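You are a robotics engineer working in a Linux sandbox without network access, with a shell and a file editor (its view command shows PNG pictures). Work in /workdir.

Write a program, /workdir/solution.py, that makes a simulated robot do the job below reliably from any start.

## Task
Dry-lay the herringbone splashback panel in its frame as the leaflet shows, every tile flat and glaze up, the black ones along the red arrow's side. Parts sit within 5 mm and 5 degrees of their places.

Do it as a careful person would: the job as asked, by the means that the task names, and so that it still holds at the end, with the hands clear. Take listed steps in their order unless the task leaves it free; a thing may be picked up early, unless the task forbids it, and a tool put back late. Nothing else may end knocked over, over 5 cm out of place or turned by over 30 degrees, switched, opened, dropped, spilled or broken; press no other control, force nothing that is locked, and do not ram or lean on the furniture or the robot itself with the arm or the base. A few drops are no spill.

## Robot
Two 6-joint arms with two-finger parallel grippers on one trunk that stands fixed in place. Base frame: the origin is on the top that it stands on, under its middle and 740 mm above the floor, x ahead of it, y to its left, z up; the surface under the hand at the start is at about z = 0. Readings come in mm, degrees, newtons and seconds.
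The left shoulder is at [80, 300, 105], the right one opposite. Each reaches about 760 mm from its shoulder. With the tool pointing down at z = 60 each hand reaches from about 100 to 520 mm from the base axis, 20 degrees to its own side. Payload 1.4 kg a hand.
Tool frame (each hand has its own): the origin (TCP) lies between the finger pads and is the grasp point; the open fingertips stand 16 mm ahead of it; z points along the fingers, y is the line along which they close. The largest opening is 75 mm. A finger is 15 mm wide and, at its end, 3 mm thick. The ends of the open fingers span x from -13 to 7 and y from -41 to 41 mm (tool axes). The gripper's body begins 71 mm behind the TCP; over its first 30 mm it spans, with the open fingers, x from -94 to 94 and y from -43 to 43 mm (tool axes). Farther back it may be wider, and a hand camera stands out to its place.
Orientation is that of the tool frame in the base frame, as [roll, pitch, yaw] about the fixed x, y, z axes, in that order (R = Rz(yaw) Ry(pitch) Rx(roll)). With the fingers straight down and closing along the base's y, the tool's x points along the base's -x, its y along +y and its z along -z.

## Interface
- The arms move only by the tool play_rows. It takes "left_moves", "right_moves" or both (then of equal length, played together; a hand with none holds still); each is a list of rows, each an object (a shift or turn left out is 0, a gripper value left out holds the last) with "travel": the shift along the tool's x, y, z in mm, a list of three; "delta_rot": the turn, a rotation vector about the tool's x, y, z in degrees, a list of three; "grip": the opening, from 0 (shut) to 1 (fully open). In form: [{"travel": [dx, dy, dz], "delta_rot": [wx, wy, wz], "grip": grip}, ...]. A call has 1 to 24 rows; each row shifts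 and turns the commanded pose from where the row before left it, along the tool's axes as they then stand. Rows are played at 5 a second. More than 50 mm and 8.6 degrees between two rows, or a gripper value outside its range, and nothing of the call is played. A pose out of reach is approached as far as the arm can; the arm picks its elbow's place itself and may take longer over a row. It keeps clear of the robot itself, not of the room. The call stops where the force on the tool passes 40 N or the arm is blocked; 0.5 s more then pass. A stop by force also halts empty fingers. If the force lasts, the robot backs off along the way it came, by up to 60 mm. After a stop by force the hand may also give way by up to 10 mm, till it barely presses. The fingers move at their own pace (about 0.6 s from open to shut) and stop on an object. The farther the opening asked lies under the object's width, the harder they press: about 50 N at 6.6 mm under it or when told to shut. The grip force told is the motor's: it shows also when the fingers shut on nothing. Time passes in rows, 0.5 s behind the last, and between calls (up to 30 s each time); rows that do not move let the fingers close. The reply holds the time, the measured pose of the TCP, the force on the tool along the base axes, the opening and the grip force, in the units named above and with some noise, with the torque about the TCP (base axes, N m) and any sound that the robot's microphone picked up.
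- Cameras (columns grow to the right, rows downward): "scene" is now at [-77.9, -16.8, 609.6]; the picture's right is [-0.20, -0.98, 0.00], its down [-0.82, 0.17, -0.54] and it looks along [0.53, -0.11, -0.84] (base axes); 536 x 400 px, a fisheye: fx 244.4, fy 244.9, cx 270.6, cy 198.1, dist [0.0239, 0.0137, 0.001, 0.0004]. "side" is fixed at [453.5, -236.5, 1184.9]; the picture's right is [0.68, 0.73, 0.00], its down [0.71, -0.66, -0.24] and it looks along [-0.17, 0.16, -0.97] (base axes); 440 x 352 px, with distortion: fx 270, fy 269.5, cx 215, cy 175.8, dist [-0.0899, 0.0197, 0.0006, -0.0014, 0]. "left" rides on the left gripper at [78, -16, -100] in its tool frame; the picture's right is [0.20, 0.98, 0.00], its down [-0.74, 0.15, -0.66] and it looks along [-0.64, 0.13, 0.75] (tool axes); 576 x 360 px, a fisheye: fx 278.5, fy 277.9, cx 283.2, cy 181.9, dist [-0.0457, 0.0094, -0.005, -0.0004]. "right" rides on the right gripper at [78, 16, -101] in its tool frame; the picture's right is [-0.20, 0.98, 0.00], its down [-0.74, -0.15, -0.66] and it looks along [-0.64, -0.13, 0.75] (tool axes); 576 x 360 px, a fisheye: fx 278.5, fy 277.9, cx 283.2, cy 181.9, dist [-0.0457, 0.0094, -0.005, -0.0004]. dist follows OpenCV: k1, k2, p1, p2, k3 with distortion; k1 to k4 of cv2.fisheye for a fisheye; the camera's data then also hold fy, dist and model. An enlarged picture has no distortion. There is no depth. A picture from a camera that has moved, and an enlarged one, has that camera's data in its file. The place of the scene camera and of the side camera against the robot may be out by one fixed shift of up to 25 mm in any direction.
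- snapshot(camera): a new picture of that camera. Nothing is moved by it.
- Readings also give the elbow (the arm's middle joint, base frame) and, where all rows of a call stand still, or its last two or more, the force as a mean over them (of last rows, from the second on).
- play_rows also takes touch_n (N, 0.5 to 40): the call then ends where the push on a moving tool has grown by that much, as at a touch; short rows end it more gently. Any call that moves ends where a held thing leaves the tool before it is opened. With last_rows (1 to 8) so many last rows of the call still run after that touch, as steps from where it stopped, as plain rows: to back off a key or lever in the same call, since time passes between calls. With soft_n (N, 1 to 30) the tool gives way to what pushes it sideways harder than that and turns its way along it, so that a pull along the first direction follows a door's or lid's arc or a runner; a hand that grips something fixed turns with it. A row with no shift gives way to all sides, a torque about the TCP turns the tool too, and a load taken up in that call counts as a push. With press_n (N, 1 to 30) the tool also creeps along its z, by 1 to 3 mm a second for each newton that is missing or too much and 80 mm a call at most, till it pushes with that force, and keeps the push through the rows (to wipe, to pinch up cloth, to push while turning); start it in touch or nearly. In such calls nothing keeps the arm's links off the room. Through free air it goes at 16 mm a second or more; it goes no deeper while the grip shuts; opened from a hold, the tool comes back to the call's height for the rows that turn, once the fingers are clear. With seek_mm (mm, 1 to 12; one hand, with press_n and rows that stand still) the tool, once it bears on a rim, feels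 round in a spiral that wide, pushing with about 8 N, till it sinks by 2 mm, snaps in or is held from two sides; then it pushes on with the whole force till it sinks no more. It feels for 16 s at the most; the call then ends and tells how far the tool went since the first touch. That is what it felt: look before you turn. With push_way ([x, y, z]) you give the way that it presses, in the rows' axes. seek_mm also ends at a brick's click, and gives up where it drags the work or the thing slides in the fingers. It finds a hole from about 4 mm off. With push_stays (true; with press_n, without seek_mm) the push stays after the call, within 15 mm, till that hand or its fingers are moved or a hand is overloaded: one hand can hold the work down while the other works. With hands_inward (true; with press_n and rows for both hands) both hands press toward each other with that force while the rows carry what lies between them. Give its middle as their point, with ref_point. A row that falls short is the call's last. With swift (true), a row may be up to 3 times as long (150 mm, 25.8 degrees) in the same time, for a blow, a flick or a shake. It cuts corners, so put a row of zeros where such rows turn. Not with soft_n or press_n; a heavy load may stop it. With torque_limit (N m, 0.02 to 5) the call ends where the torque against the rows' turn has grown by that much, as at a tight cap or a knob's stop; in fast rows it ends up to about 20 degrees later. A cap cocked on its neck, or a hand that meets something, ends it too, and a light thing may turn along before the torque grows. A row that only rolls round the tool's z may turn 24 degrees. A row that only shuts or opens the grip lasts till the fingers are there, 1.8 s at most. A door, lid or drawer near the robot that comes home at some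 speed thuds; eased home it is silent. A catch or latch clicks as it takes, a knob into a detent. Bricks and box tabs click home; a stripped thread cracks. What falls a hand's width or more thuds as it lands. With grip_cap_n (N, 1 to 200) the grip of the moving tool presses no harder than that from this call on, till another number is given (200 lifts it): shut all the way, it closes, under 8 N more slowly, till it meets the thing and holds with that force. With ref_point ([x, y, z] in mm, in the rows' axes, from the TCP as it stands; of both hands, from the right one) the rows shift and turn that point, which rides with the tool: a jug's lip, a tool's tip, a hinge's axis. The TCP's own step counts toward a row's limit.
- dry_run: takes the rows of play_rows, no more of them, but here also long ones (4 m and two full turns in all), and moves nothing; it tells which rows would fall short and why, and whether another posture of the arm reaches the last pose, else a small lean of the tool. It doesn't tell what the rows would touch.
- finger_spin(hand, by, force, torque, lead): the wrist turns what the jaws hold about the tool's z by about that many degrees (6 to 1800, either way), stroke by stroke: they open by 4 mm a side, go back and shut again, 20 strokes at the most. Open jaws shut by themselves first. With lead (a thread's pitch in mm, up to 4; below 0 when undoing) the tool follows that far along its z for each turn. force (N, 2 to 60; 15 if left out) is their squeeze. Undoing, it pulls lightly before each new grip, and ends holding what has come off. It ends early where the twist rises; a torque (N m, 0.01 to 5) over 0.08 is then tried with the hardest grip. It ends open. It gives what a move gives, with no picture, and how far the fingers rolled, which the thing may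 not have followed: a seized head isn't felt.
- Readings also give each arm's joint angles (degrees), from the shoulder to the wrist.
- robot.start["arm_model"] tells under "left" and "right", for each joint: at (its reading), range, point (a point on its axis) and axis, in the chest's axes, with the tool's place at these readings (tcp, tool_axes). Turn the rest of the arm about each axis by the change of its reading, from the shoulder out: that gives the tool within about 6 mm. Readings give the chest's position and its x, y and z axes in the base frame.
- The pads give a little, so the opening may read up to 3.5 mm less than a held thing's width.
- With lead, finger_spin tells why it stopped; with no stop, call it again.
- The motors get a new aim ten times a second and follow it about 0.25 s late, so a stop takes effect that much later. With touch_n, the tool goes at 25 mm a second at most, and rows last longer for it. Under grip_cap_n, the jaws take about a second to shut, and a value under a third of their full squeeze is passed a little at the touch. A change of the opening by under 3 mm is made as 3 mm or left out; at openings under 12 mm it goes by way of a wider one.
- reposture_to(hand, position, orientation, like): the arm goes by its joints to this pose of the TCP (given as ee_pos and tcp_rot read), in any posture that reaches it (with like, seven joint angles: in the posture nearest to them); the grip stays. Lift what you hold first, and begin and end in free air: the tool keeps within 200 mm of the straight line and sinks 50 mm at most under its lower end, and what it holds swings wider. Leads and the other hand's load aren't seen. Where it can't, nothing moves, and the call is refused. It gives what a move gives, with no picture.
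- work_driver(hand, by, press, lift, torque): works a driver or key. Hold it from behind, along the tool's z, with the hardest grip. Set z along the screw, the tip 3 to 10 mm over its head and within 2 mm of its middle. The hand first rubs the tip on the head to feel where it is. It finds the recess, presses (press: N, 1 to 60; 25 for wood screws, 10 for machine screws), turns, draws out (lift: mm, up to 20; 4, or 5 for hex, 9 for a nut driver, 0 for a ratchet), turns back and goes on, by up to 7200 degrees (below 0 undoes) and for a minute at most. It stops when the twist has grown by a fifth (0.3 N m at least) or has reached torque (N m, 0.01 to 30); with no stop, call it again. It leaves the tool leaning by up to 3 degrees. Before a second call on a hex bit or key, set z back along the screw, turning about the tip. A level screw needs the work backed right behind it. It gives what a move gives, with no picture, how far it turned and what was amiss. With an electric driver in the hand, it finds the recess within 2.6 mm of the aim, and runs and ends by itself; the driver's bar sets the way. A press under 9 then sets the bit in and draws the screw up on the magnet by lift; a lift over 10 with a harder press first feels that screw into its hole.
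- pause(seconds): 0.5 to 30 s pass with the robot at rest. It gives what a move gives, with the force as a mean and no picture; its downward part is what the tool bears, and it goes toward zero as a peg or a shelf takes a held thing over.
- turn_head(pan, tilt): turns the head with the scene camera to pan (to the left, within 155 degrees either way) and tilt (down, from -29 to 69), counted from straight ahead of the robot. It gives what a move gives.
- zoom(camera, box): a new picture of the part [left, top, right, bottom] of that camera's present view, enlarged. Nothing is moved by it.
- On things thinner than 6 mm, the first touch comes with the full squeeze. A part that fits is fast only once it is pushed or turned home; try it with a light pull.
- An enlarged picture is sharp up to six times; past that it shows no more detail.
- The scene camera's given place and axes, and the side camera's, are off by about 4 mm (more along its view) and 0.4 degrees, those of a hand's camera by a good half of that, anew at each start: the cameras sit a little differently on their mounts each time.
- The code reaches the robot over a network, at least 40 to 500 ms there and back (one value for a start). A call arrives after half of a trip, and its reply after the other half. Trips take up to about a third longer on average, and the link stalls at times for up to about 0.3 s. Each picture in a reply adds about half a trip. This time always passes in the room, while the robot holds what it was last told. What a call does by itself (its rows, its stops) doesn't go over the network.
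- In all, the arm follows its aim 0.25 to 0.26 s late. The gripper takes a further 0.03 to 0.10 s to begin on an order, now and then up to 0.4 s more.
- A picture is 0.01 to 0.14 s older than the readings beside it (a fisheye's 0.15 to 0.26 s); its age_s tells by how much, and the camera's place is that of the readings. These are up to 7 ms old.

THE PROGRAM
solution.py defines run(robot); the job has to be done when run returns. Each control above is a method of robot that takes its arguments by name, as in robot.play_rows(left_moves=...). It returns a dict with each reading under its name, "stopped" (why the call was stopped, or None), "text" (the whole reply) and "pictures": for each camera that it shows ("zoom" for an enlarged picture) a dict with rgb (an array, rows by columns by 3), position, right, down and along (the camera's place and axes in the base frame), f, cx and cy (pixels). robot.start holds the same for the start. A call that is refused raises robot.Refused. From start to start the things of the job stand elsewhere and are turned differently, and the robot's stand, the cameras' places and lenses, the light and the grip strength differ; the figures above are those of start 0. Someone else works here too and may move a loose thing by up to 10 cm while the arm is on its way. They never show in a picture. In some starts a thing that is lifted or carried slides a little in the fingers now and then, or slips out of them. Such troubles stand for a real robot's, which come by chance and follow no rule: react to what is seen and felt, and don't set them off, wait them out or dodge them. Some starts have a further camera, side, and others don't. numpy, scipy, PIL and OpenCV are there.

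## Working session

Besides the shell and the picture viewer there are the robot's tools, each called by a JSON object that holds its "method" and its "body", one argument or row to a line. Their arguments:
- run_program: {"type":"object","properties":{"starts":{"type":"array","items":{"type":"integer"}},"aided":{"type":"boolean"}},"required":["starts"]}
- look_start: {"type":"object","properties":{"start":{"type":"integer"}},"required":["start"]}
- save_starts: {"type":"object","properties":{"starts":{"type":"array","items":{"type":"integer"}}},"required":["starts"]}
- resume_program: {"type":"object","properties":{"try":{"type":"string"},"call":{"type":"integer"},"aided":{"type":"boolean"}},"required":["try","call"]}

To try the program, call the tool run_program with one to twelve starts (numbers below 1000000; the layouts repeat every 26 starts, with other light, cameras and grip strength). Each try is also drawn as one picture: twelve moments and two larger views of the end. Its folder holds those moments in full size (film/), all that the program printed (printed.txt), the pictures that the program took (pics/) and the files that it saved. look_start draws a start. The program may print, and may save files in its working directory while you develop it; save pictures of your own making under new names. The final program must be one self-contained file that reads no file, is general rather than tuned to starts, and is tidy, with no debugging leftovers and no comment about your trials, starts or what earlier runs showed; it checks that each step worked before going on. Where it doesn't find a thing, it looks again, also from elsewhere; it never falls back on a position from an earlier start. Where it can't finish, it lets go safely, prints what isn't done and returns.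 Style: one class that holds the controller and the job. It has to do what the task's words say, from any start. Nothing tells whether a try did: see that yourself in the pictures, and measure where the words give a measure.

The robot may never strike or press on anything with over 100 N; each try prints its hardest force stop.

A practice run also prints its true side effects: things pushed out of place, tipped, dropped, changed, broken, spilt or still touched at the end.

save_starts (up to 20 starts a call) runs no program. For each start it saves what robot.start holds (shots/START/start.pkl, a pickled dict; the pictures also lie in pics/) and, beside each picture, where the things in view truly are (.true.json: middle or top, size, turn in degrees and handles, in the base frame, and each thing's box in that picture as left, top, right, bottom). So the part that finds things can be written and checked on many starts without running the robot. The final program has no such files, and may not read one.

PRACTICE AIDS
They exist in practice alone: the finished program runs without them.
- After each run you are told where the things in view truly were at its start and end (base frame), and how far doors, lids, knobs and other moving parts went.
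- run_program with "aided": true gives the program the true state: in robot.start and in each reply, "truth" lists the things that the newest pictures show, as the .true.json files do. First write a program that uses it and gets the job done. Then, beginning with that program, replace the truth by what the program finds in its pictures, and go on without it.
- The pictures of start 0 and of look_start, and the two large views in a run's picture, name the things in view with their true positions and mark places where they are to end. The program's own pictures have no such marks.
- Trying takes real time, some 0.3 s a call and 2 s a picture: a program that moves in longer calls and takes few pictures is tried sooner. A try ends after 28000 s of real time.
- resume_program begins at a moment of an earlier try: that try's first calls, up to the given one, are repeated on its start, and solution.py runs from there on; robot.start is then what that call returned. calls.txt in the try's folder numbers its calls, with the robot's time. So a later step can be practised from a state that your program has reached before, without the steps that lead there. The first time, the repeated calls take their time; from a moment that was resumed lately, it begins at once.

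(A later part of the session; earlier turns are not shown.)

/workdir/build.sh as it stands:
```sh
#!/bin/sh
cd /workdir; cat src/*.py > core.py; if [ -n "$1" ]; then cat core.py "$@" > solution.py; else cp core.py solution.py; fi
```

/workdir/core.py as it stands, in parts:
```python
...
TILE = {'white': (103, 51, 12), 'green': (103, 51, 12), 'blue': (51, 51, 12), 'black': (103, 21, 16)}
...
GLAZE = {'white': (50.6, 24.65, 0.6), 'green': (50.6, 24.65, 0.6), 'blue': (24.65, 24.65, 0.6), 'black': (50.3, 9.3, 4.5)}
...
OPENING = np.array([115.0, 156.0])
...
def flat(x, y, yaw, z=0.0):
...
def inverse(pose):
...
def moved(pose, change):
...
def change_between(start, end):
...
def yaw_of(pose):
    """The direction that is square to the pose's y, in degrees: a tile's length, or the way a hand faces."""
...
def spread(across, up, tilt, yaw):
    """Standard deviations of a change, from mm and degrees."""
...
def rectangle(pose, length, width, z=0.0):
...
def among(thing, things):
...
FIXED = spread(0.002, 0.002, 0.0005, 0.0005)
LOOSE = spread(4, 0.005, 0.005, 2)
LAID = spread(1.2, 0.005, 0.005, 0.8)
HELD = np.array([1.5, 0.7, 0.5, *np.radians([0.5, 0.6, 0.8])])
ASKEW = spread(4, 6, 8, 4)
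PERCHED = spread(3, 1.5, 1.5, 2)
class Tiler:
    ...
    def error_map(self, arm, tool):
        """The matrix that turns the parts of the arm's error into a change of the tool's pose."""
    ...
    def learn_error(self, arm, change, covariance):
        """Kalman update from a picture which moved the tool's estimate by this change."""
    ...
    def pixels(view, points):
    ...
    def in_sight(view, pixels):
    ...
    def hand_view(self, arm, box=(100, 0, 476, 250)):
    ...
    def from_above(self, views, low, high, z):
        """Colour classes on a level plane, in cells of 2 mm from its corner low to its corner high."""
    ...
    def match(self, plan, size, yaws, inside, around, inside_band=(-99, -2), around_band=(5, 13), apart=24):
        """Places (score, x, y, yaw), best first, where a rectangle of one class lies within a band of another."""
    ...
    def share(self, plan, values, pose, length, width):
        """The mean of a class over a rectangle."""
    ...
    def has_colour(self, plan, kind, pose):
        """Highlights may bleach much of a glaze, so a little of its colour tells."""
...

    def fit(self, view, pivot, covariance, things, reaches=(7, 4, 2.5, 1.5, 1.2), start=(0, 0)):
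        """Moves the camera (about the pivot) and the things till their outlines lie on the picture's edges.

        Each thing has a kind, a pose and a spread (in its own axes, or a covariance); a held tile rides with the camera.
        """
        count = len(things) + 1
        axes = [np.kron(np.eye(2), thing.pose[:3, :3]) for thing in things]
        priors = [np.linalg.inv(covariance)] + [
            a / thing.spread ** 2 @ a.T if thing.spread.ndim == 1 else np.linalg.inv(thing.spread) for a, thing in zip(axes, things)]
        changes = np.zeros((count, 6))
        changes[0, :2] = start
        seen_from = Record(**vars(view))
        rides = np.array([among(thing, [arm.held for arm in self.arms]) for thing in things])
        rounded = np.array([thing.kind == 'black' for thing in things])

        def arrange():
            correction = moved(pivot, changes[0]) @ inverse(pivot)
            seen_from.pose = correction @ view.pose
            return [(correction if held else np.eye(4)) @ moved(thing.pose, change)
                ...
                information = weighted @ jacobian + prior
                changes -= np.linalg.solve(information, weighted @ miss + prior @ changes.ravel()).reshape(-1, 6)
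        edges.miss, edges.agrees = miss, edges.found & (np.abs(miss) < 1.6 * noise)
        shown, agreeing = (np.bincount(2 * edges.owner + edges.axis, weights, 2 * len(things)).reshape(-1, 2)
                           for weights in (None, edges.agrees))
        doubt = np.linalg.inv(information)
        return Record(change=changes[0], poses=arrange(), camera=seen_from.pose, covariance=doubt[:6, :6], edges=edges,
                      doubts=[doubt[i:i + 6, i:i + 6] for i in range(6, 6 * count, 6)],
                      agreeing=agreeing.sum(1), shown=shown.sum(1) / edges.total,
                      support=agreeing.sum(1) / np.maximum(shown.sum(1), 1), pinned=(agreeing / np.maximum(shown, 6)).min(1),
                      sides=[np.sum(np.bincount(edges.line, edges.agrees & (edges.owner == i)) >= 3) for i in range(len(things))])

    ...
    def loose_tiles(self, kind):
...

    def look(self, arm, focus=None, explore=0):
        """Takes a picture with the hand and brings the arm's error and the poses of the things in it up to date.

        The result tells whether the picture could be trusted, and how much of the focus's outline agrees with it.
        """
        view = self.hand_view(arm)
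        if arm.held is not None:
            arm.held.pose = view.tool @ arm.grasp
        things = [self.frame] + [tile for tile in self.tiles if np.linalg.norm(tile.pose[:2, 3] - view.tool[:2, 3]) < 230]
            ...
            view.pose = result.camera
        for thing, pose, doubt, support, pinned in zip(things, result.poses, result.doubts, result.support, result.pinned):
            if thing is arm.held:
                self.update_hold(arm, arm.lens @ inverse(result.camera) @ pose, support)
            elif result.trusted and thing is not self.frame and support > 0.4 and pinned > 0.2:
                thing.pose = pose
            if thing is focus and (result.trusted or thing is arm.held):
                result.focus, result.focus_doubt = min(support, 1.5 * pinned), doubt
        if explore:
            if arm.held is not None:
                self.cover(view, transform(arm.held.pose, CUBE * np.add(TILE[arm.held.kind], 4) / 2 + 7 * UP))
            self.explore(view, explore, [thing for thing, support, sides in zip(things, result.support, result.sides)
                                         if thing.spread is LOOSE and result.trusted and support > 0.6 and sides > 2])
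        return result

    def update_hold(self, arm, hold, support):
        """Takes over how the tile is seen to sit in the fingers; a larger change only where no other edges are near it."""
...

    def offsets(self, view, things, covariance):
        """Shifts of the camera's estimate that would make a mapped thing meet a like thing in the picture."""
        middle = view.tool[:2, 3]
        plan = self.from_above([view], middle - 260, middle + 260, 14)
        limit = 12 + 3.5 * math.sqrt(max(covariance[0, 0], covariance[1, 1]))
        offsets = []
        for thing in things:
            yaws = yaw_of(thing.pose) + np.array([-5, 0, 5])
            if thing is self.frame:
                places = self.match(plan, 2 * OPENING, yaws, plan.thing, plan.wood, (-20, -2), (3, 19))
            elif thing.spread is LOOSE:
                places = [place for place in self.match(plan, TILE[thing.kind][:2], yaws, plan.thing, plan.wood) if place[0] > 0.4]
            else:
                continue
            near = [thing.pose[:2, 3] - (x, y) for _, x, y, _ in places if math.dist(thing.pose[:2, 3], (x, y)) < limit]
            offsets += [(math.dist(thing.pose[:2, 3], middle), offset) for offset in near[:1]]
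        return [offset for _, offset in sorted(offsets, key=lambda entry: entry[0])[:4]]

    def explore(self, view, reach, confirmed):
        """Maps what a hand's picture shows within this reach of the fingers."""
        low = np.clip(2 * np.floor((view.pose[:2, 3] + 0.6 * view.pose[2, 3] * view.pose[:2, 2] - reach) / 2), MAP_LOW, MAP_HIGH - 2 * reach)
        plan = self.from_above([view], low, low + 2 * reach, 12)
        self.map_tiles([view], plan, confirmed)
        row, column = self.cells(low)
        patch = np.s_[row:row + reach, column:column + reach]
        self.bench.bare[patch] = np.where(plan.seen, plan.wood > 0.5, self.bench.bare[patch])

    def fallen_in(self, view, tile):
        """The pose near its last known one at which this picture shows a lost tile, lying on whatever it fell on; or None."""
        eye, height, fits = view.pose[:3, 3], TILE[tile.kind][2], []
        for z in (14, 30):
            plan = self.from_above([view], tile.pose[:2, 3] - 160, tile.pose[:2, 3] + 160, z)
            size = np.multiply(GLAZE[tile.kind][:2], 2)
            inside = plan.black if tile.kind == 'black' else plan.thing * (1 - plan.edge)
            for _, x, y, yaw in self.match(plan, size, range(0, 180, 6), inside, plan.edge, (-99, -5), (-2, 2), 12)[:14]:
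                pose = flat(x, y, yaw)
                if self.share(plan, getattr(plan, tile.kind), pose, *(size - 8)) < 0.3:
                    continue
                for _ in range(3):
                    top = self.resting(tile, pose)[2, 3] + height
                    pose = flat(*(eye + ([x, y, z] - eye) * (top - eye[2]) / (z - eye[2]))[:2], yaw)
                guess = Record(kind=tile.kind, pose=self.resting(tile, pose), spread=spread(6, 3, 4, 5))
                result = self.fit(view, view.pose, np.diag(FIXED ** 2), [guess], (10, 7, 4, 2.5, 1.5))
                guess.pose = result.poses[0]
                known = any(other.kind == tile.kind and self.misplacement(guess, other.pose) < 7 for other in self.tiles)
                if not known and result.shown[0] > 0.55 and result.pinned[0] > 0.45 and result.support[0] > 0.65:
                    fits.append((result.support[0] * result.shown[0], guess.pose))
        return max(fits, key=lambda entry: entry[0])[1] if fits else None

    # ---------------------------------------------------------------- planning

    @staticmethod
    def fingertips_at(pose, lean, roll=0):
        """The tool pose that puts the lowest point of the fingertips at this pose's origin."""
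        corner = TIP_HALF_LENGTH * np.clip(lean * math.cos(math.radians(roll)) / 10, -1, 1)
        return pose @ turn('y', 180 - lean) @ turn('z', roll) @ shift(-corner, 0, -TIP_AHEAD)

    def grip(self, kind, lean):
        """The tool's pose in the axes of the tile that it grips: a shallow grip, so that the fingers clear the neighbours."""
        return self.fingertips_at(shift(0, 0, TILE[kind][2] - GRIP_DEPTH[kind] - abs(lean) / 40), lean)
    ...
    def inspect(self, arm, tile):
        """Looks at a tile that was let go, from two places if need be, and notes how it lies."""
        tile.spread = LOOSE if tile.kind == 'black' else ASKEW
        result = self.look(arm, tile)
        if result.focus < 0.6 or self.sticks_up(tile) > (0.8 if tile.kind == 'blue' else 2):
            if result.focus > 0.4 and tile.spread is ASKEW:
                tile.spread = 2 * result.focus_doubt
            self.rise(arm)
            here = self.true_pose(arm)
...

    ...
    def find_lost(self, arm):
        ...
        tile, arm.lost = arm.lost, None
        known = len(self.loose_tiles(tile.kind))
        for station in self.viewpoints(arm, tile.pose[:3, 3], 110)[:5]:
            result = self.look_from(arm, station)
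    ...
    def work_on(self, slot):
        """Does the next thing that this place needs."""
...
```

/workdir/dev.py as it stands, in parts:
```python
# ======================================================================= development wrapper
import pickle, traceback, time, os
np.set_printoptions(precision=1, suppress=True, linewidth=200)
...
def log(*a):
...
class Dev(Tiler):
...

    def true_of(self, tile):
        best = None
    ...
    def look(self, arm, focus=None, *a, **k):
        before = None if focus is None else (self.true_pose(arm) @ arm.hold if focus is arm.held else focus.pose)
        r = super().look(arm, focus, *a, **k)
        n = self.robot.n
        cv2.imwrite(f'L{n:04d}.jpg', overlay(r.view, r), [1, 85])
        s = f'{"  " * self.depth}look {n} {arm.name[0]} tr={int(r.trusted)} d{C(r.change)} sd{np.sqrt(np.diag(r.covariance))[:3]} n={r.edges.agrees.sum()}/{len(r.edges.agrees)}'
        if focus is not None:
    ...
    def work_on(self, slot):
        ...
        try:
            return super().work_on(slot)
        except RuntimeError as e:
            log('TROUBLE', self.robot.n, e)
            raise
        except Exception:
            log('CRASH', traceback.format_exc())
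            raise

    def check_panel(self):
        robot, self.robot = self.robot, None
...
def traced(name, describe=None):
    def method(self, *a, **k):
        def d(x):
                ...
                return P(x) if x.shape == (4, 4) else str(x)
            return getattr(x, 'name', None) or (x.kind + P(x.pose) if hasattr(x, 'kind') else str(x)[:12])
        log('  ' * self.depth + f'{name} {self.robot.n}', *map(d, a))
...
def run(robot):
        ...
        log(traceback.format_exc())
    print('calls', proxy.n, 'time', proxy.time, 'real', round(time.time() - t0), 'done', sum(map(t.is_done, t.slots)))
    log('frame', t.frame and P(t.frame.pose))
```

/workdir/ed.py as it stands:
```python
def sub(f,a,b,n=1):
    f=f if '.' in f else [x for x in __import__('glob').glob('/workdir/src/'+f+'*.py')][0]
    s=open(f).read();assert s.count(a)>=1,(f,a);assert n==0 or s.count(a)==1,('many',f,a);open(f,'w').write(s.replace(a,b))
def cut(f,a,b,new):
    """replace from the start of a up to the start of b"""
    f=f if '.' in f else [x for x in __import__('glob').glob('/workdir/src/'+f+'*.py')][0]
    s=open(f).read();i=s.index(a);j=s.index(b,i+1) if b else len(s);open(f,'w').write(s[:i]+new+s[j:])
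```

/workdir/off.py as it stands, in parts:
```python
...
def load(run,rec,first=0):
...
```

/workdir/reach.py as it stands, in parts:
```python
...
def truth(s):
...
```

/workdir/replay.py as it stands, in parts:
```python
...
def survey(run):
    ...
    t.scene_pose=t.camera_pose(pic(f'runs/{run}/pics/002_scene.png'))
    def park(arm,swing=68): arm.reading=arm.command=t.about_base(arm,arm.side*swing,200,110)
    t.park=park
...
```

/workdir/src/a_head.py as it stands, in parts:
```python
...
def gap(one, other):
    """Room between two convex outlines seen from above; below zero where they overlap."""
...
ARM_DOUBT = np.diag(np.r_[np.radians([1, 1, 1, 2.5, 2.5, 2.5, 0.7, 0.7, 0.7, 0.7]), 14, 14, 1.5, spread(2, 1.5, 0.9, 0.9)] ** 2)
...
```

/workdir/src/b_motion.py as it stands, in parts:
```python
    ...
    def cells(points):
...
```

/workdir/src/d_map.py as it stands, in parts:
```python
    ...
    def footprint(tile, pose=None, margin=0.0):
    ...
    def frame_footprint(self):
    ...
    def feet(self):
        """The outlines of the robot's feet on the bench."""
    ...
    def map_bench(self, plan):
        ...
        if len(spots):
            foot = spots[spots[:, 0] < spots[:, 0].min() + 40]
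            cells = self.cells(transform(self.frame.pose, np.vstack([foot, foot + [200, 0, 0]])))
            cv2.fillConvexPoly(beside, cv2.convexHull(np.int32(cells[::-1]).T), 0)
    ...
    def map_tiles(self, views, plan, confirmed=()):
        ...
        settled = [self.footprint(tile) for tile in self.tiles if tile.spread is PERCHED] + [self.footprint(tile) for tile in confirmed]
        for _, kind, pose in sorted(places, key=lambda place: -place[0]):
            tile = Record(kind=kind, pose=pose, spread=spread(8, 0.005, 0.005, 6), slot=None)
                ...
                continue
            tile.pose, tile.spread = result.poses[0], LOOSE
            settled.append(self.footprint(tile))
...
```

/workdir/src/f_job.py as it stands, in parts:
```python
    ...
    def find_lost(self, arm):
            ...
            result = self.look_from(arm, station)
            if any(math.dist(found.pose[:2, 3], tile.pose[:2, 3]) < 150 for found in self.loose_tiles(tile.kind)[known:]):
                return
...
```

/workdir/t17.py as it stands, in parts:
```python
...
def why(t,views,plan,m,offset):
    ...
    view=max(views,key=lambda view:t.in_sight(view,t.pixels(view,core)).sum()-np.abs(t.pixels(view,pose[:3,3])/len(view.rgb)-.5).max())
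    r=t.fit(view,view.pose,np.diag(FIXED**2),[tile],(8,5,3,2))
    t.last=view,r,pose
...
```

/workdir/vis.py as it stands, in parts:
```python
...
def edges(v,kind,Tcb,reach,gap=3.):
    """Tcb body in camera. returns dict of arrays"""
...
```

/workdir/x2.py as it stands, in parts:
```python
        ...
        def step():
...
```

```bash
cd /workdir && sed -i 's/arm.side\*swing/math.copysign(swing,arm.base[1])/' replay.py && python - <<'E'
from ed import *
sub('f',"""        known = len(self.loose_tiles(tile.kind))
""","""        known = self.loose_tiles(tile.kind)
""")
sub('f',"""            if any(math.dist(found.pose[:2, 3], tile.pose[:2, 3]) < 150 for found in self.loose_tiles(tile.kind)[known:]):""",
"""            if any(math.dist(found.pose[:2, 3], tile.pose[:2, 3]) < 150 and not among(found, known) for found in self.loose_tiles(tile.kind)):""")
sub('c',"reaches=(7, 4, 2.5, 1.5, 1.2), start=(0, 0)):","reaches=(7, 4, 2.5, 1.5, 1.2), start=0.0):")
sub('c',"changes[0, :2] = start","changes[0] = start")
sub('c',"agreeing=agreeing.sum(1), shown=shown.sum(1) / edges.total,","agreeing=agreeing.sum(1), points=shown.sum(1), shown=shown.sum(1) / edges.total,")
cut('d',"    def look(self, arm, focus=None, explore=0):","        if explore:",'''    def lock(self, arm, view, things):
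        """Fits a hand's picture to the map; where much of the map disagrees, also as if the arm's error had been misjudged."""
        to_pose = self.error_map(arm, arm.reading)
        resting = np.array([thing is not arm.held for thing in things])

        def fit(doubt, *settings):
            result = self.fit(view, view.tool, to_pose @ doubt @ to_pose.T, things, *settings)
            strayed = np.array([math.dist(pose[:2, 3], thing.pose[:2, 3]) for thing, pose in zip(things, result.poses)])
            result.scores = resting * result.agreeing / (1 + (strayed / 11) ** 4)
            result.score, result.doubt = result.scores.sum(), doubt
            result.trusted = result.score > max(24, 0.45 * result.points[resting].sum())
            result.doubtful = not result.trusted and result.points[resting].sum() > 60
            return result

        best = first = fit(arm.doubt)
        if first.score < 0.7 * first.points[resting].sum() or not arm.calibrated:
            for start in self.starts(view, things):
                other = fit(arm.doubt + ARM_DOUBT / 2, (10, 7, 4, 2.5, 1.5, 1.2), start)
                witnesses = other.scores > np.maximum(0.6 * other.points, 15)
                if other.trusted and other.score > max(best.score, 1.15 * first.score + 10) and witnesses[0] + witnesses.sum() > 1:
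                    best = other
        arm.doubt = best.doubt
        return best

    def starts(self, view, things):
        """Changes of the tool's estimate that would make a mapped thing meet a like thing in the picture."""
        middle = view.tool[:2, 3]
        plan = self.from_above([view], middle - 260, middle + 260, 14)
        starts = []
        for thing in sorted(things, key=lambda thing: (thing is not self.frame) * math.dist(thing.pose[:2, 3], middle)):
            yaws = yaw_of(thing.pose) + np.arange(-6, 7, 3)
            if thing is self.frame:
                places = self.match(plan, 2 * OPENING, yaws, plan.thing, plan.wood, (-20, -2), (3, 19))
            elif thing.spread is LOOSE and len(starts) < 4:
                places = [place for place in self.match(plan, TILE[thing.kind][:2], yaws, plan.thing, plan.wood) if place[0] > 0.4]
            else:
                continue
            starts += [change_between(view.tool, thing.pose @ inverse(flat(x, y, yaw)) @ view.tool)
                       for _, x, y, yaw in places if math.dist(thing.pose[:2, 3], (x, y)) < 55][:1]
        return starts

    def look(self, arm, focus=None, explore=0):
        """Takes a picture with the hand and brings the arm's error and the poses of the things in it up to date.

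        The result tells whether the picture could be trusted, and how much of the focus's outline agrees with it.
        """
        view = self.hand_view(arm)
        if arm.held is not None:
            arm.held.pose = view.tool @ arm.grasp
        things = [self.frame] + [tile for tile in self.tiles if np.linalg.norm(tile.pose[:2, 3] - view.tool[:2, 3]) < 230]
        result = self.lock(arm, view, things)
        result.view, result.things, result.focus, result.focus_support, result.focus_hidden = view, things, 0.0, 0.0, False
        if result.trusted:
            self.learn_error(arm, result.change, result.covariance)
            view.pose = result.camera
        for index, (thing, pose, support, pinned) in enumerate(zip(things, result.poses, result.support, result.pinned)):
            if thing is arm.held:
                self.update_hold(arm, arm.lens @ inverse(result.camera) @ pose, support)
            elif result.trusted and thing is not self.frame and support > 0.4 and pinned > 0.2:
                thing.pose = pose
            if thing is focus:
                result.focus_hidden = result.points[index] < 30
                if result.trusted or thing is arm.held:
                    result.focus, result.focus_support, result.focus_doubt = min(support, 1.5 * pinned), support, result.doubts[index]
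''')
cut('d',"    def offsets(self, view, things, covariance):","    def explore(self","")
cut('d',"    def fallen_in(self, view, tile):",None,'''    def fallen_in(self, view, tile):
        """The pose near its last known one at which this picture shows a lost tile, lying on whatever it fell on; or None."""
        eye, height, size = view.pose[:3, 3], TILE[tile.kind][2], np.multiply(GLAZE[tile.kind][:2], 2)

        def top_in_picture(kind, pose):
            return np.float32(self.pixels(view, rectangle(pose, *TILE[kind])))

        guesses, fits = [], []
        for z in (14, 30):
            plan = self.from_above([view], tile.pose[:2, 3] - 160, tile.pose[:2, 3] + 160, z)
            inside = plan.black if tile.kind == 'black' else plan.thing * (1 - plan.edge)
            for _, x, y, yaw in self.match(plan, size, range(0, 180, 6), inside, plan.edge, (-99, -5), (-2, 2), 12)[:14]:
                pose = flat(x, y, yaw)
                for _ in range(3):
                    top = self.resting(tile, pose)[2, 3] + height
                    pose = flat(*(eye + ([x, y, z] - eye) * (top - eye[2]) / (z - eye[2]))[:2], yaw)
                guesses.append(pose)
        for pose in [tile.pose] + guesses:
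            guess = Record(kind=tile.kind, pose=self.resting(tile, pose), spread=spread(6, 3, 4, 5))
            plan = self.from_above([view], pose[:2, 3] - 60, pose[:2, 3] + 60, guess.pose[2, 3] + height)
            if self.share(plan, getattr(plan, tile.kind), pose, *(size - 8)) < 0.3:
                continue
            result = self.fit(view, view.pose, np.diag(FIXED ** 2), [guess], (10, 7, 4, 2.5, 1.5))
            outline = top_in_picture(tile.kind, result.poses[0])
            known = any(cv2.intersectConvexConvex(outline, top_in_picture(other.kind, other.pose))[0] > 0.55 * cv2.contourArea(outline)
                        for other in self.tiles if other.kind == tile.kind)
            # A gap in the panel looks much like a white tile, but has an open side.
            closed = result.pinned[0] > 0.62 and result.sides[0] == 4 if tile.kind == 'white' else result.pinned[0] > 0.45
            if closed and not known and result.shown[0] > 0.55 and result.support[0] > 0.65:
                fits.append((result.support[0] * result.shown[0], result.poses[0]))
        return max(fits, key=lambda entry: entry[0])[1] if fits else None
''')
E
./build.sh; cat > t24.py <<'E'
"""lock under perturbed starts"""
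import off,core,sys,random,time
from core import *
from multiprocessing import Pool
np.set_printoptions(precision=1,suppress=True,linewidth=200)
def one(run):
    F=off.fits(run);out=[];ns=sorted(F);random.seed(0);rng=np.random.default_rng(0)
    first=F[ns[0]][0][2]
    core.ARM_DOUBT[:]=0;core.ARM_DOUBT[13:,13:]=first
    for n in ns[:1]+random.sample(ns,min(len(ns),14)):
        t,v,cov,things,camera,poses,tr=off.load(run,F[n][0])
        for x in things: x.spread=next((s for s in (LOOSE,LAID,HELD,ASKEW,PERCHED,FIXED) if s.shape==x.spread.shape and np.allclose(s,x.spread)),x.spread)
        t.frame=things[0];t.error_map=lambda a,r:np.eye(19)[13:]
        def go(v,cal):
            arm=t.arms[0];arm.reading=None;arm.calibrated=cal;arm.doubt=np.zeros((19,19));arm.doubt[13:,13:]=cov
            return t.lock(arm,v,things)
        t0=time.time();r=go(v,n!=ns[0]);dt=time.time()-t0
        d=np.linalg.norm((r.camera-F[n][-1][5])[:3,3]) if len(F[n])==1 else min(np.linalg.norm((r.camera-f[5])[:3,3]) for f in F[n])
        if n==ns[0] or d>1.5: out.append(f'{run} {n} {r.trusted} {r.score:.0f}/{r.points.sum()} {r.change[:3]} diff {d:.1f} {dt:.2f}s')
        if not r.trusted or t.arms[0].held is not None or r.score<100: continue
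        for k in range(3):
            a=rng.uniform(0,6.3);c=np.r_[np.array([np.cos(a),np.sin(a)])*rng.uniform(8,28),rng.normal(0,2),np.radians(rng.normal(0,[1,1,2.5]))]
            tool=r.camera@inverse(v.pose)@v.tool;w=Record(**vars(v));w.tool=moved(tool,c);w.pose=w.tool@inverse(v.tool)@v.pose
            q=go(w,n!=ns[0]);e=np.linalg.norm((q.camera@inverse(v.pose)@v.tool-tool)[:2,3])
            out.append(('ok' if e<6 else 'WRONG' if q.trusted else 'untrusted',n==ns[0],run,n,round(e),round(q.score),int(q.points.sum()),round(r.score)))
    return out
if __name__=='__main__':
    R=[x for o in Pool(8).map(one,sys.argv[1:]) for x in o]
    import collections
    for x in R:
        if isinstance(x,str) or x[0]=='WRONG': print(x)
    print(collections.Counter(x[:2] for x in R if not isinstance(x,str)))
E
time python t24.py $(cd runs; ls -d 026* 024_start24 025_start24 025_start12)
```

```text
024_start24 17 True 318/318 [-5.8 -7.4 -2.6] diff 22.7 2.50s
024_start24 17 True 318/318 [-5.8 -7.4 -2.6] diff 22.7 2.62s
('WRONG', False, '024_start24', 31, 23, 239, 415, 206)
024_start24 23 True 209/209 [14.4  1.8 -0.5] diff 1.7 1.67s
024_start24 33 True 228/274 [ 14.8 -13.9   1.4] diff 21.8 1.70s
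024_start24 19 True 280/397 [-12.8  16.1   4.2] diff 24.0 0.72s
025_start12 19 True 246/264 [-10.3 -18.4  -2.8] diff 0.2 2.64s
025_start12 23 True 91/91 [ 9.6 -3.8 24.4] diff 11.7 1.65s
025_start12 19 True 246/264 [-10.3 -18.4  -2.8] diff 0.2 2.24s
025_start24 17 True 293/293 [-5.6 -7.5 -2.7] diff 0.6 2.95s
('WRONG', False, '025_start24', 220, 8, 102, 115, 115)
026_start0 18 True 250/253 [2.2 9.3 1. ] diff 0.1 2.64s
026_start12 19 True 224/226 [-0.5 -4.8  1.3] diff 0.0 1.72s
026_start16 16 True 297/314 [17.1 11.2 -2.8] diff 0.0 2.08s
026_start20 16 True 244/248 [-9.8  6.4  0.5] diff 0.0 2.11s
026_start22 19 True 327/327 [  6.9 -13.4  -2.2] diff 0.0 1.92s
('WRONG', False, '026_start22', 80, 19, 149, 211, 195)
('WRONG', False, '026_start22', 151, 6, 170, 241, 181)
('WRONG', False, '026_start22', 73, 15, 153, 190, 167)
026_start23 19 True 277/314 [-4.1 -3.9 -2.3] diff 0.0 2.35s
('WRONG', False, '026_start23', 507, 20, 134, 200, 157)
026_start24 17 True 293/293 [-5.4 -7.5 -2.7] diff 3.4 2.38s
026_start24 21 True 275/305 [-16.4  19.5   2.8] diff 25.5 1.22s
026_start25 16 True 321/323 [ 4.4 -2.6 -1.2] diff 0.0 2.05s
('WRONG', False, '026_start25', 569, 25, 126, 205, 149)
026_start3 17 True 317/323 [ 14.7 -11.9  -6.3] diff 0.0 1.83s
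('WRONG', True, '026_start3', 17, 6, 271, 322, 317)
Counter({('ok', False): 251, ('ok', True): 41, ('WRONG', False): 7, ('WRONG', True): 1})
real	1m21.150s
user	2m34.460s
sys	0m1.245s
```

```bash
cd /workdir && python - <<'E'
from ed import *
cut('d',"        for _, kind, pose in sorted(places","            tile.pose, tile.spread = result.poses[0], LOOSE",'''        for score, kind, pose in sorted(places, key=lambda place: -place[0]):
            tile = Record(kind=kind, pose=pose, spread=spread(8, 0.005, 0.005, 6), slot=None)
            core = self.footprint(tile, margin=-7)
            # The small tiles are told by their shape alone, where that is clear: glare may take all of their colour.
            plain = kind in ('blue', 'black') and score > 0.8
            if (any(gap(core, outline) < 0 for outline in [self.frame_footprint()] + settled)
                    or any(gap(self.footprint(tile, margin=-10), outline) < -12 for outline in self.feet())
                    or self.bench.to_leaflet[self.cells(pose[:3, 3])] < 8 or not (plain or self.has_colour(plan, kind, pose))
                    or self.share(plan, plan.seen, pose, *np.add(TILE[kind][:2], 14)) < 0.86):
                continue
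            view = max(views, key=lambda view: self.in_sight(view, self.pixels(view, core)).sum()
                       - np.abs(self.pixels(view, pose[:3, 3]) / len(view.rgb) - 0.5).max())
            result = self.fit(view, view.pose, np.diag(spread(0.002, 4, 0.0005, 0.0005) ** 2), [tile], (8, 5, 3, 2))
            if result.support[0] < (0.4 if plain else 0.6) or result.sides[0] < (2 if plain else 3 if kind == 'black' else 4):
                continue
''')
sub('d',"""foot = spots[spots[:, 0] < spots[:, 0].min() + 40]
""","""foot = spots[spots[:, 0] < spots[:, 0].min() + 40] + [8, 0, 0]
""")
sub('t17.py',"np.diag(FIXED**2)","np.diag(spread(.002,4,.0005,.0005)**2)")
E
./build.sh; R=$(cd runs; ls -d 026*); python t17.py $R 020_start1 020_start2 020_start4 | cut -c1-230; W=210 python t18.py $R
```

```text
026_start16 green[328.0, 548.0] seen0.77 thing0.84 score0.77 col=True{'whi': 0.0, 'gre': 0.87, 'blu': 0.0, 'bla': 0.0} sup1.00 sides3 green:+0.08(11/11/11) top:+0.14(21/21/21) green:+0.14(19/19/19) 
026_start23 green[362.0, 589.0] seen0.78 thing0.85 score0.79 col=True{'whi': 0.0, 'gre': 0.89, 'blu': 0.0, 'bla': 0.0} sup1.00 sides3 top:-0.11(11/11/11) top:-0.09(15/15/15) green:+0.00(23/23/23) 
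026_start23 green[284.0, 483.0] seen0.80 thing0.87 score0.81 col=True{'whi': 0.0, 'gre': 0.9, 'blu': 0.0, 'bla': 0.0} sup1.00 sides3 green:-0.11(11/11/11) top:-0.82(1/1/1) green:+0.14(15/15/15) top:+0.07(24/24/24) 
026_start24 green[465.0, 726.0] seen0.84 thing0.92 score0.75 col=True{'whi': 0.0, 'gre': 0.82, 'blu': 0.0, 'bla': 0.02} sup0.91 sides3 top:-0.23(8/8/11) top:+0.39(19/19/20) green:+0.28(22/23/23) 
start0 22 FALSE blue [342.73 185.02]
start12 170 FALSE blue [ 369.51 -654.99]
start12 172 FALSE blue [ 194.4  -508.11]
start12 204 FALSE blue [ 194.49 -508.17]
start12 235 FALSE blue [ 194.45 -508.2 ]
start12 267 FALSE blue [ 194.45 -508.07]
start12 297 FALSE blue [ 194.79 -584.97]
start12 297 FALSE blue [  82.59 -724.48]
start12 299 FALSE blue [ 194.49 -508.19]
start12 328 FALSE blue [ 383.58 -789.53]
start12 328 FALSE blue [ 368.59 -655.3 ]
start12 361 FALSE blue [ 194.44 -508.05]
start12 372 FALSE blue [ 195.41 -584.91]
start12 372 FALSE blue [  83.22 -725.47]
start12 391 FALSE blue [ 194.91 -584.81]
start12 391 FALSE blue [  82.92 -725.48]
start12 454 FALSE blue [ 368.84 -655.39]
start12 456 FALSE blue [ 194.43 -508.13]
start12 489 FALSE blue [ 194.44 -508.08]
start12 518 FALSE blue [ 368.3  -655.54]
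start12 552 FALSE blue [ 369.39 -654.83]
start12 586 FALSE blue [ 194.5  -508.22]
start16 158 FALSE blue [137.63 730.58]
start16 214 FALSE blue [137.24 730.04]
start16 233 FALSE blue [138.19 730.18]
start16 239 FALSE blue [345.58 676.53]
start16 271 FALSE blue [138.31 730.1 ]
start16 321 FALSE blue [137.52 729.75]
start16 340 FALSE blue [137.77 730.01]
start16 377 FALSE blue [345.7  676.55]
start16 440 FALSE blue [137.43 729.76]
start16 446 FALSE blue [345.69 676.31]
start16 467 FALSE blue [314.86 560.19]
start22 23 MISS white[314.0, 63.0] seen0.89 thing0.97 score0.83 col=True{'whi': 0.96, 'gre': 0.0, 'blu': 0.0, 'bla': 0.0} sup1.00 sides3 white:+0.04(11/11/11) white:-0.00(22/22/22) top:+0.00(24/24/24) 
start22 23 FALSE blue [344.36  44.74]
start23 139 MISS black[233.0, 727.0] seen0.89 thing0.99 score0.84 col=True{'whi': 0.01, 'gre': 0.0, 'blu': 0.0, 'bla': 0.73} sup1.00 sides4 glaze:+0.03(6/6/6) glaze:-0.09(6/6/6) glaze:+0.62(15/15/15) glaze:+0.4
start24 25 MISS black[442.0, 102.0] seen1.00 thing0.00 score0.97 col=True{'whi': 0.08, 'gre': 0.0, 'blu': 0.0, 'bla': 0.58} sup0.91 sides4 glaze:+0.04(6/6/6) glaze:+0.02(6/6/6) glaze:-0.34(17/22/22) glaze:-0.34
start24 25 MISS green[556.0, 195.0] seen0.89 thing0.53 score0.88 col=True{'whi': 0.0, 'gre': 0.98, 'blu': 0.0, 'bla': 0.0} sup1.00 sides4 green:+0.10(11/11/11) top:+0.05(11/11/11) top:-0.10(24/24/24) green:-0.0
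start24 25 FALSE black [456.05  75.65]
start24 56 MISS black[412.0, 107.0] seen1.00 thing0.14 score0.89 col=True{'whi': 0.0, 'gre': 0.0, 'blu': 0.0, 'bla': 0.92} sup1.00 sides4 glaze:-0.46(6/6/6) glaze:-0.48(6/6/6) glaze:+0.73(22/22/22) glaze:+0.64(
start24 56 MISS blue[355.0, 4.0] seen1.00 thing0.68 score0.99 col=True{'whi': 0.35, 'gre': 0.0, 'blu': 0.3, 'bla': 0.0} sup1.00 sides4 blue:-0.16(11/11/11) top:-0.20(11/11/11) blue:+0.16(11/11/11) blue:+0.19(11
start24 56 FALSE blue [353.34  -4.26]
start24 56 FALSE black [411.21 100.29]
start24 56 FALSE blue [213.72  27.18]
start24 57 MISS black[412.0, 107.0] seen1.00 thing0.14 score0.89 col=True{'whi': 0.0, 'gre': 0.0, 'blu': 0.0, 'bla': 0.92} sup1.00 sides4 glaze:-0.42(6/6/6) glaze:-0.31(6/6/6) glaze:+0.56(22/22/22) glaze:+0.57(
start24 57 FALSE black [411.12 100.31]
start24 57 FALSE blue [213.68  27.18]
start3 240 FALSE blue [ 210.29 -529.28]
hits 211
```

```bash
cd /workdir && python - <<'E'
from ed import *
sub('d',"plain = kind in ('blue', 'black') and score > 0.8","plain = score > {'black': 0.8, 'blue': 0.92}.get(kind, 1)")
E
./build.sh; R=$(cd runs; ls -d 026*); W=150 python t18.py $R | grep -v "start24 \(25\|56\|57\)"; python - <<'E'
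from replay import *
for r in sorted(glob.glob('runs/026*')):
    r=r[5:];t=survey(r);tr=[m for m in truth(int(r.split('start')[1])) if 'tile' in m['name']]
    print(r,len(t.tiles),[(x.kind,x.pose[:2,3]) for x in t.tiles if not any(x.kind in m['name'] and math.dist(x.pose[:2,3],m['centre'][:2])<35 for m in tr)])
E
```

```text
start22 23 MISS white[314.0, 63.0] seen0.89 thing0.97 score0.83 col=True{'whi': 0.96, 'gre': 0.0, 'blu': 0.0, 'bla': 0.0} sup1.00 sides3 white:+0.04(1
start23 139 MISS black[233.0, 727.0] seen0.89 thing0.99 score0.84 col=True{'whi': 0.01, 'gre': 0.0, 'blu': 0.0, 'bla': 0.73} sup1.00 sides4 glaze:+0.0
hits 211
026_start0 15 [('green', array([129.5, 165.8]))]
026_start12 12 [('green', array([190.5, -27. ]))]
026_start16 13 [('green', array([ 31.3, 467.6]))]
026_start20 14 []
026_start22 10 []
026_start23 10 []
026_start24 15 [('green', array([509.2, 377.9]))]
026_start25 13 [('green', array([ 106.1, -132.1]))]
026_start3 13 [('green', array([143.2, -80. ]))]
```

```bash
cd /workdir && python - <<'E'
from ed import *
sub('f',"tile.spread = LOOSE if tile.kind == 'black' else ASKEW","tile.spread = ASKEW if tile.kind != 'black' else LOOSE if tile.slot is None else LAID")
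sub('dev.py',"""    def true_of(self""","""    troubles = []

    def attempt(self, label, step):
        try:
            step()
        except Exception as trouble:
            self.troubles.append(str(trouble)[:46])
            log('FAILED', label, trouble)
            if not isinstance(trouble, RuntimeError):
                log('CRASH', traceback.format_exc())
            return False
        return True

    def true_of(self""")
sub('dev.py',"""        try:
            return super().work_on(slot)
        except RuntimeError as e:
            log('TROUBLE', self.robot.n, e)
            raise
        except Exception:
            log('CRASH', traceback.format_exc())
            raise
""","""        return super().work_on(slot)
""")
sub('dev.py',"log('FAILED', label, trouble)","log('TROUBLE', self.robot.n, label, trouble)")
sub('dev.py',"""sum(map(t.is_done, t.slots)))
    log('frame'""","""sum(map(t.is_done, t.slots)), dict(collections.Counter(t.troubles).most_common(4)))
    log('END', [(x['name'], x['centre'], x['yaw']) for x in proxy.truth])
    log('frame'""")
sub('dev.py',"import pickle, traceback, time, os","import pickle, traceback, time, os, collections")
sub('dev.py',"tr={int(r.trusted)} d{C","tr={int(r.trusted)}{\"W\" if r.doubt is not before_doubt else \"\"} d{C")
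sub('dev.py',"        r = super().look(arm, focus, *a, **k)\n","        before_doubt = arm.doubt\n        r = super().look(arm, focus, *a, **k)\n")
sub('dev.py',"str(x)[:12])","str(x)[:9])")
E
./build.sh dev.py; python -c "import solution"; ls runs/026_start0 | grep -v "^L\|^S"; cat runs/026_start0/printed.txt | head; python -m pyflakes core.py 2>/dev/null
```

```text
calls.txt
film
film.png
fits.pkl
log.txt
pics
printed.txt
solution.py
black tile (column 3, row 1): the black tile does not go into its place
green tile (column 4, row 2): the fingers did not get down beside the green tile
The panel is laid.
calls 897 time 1032.5 real 959 done 17
```

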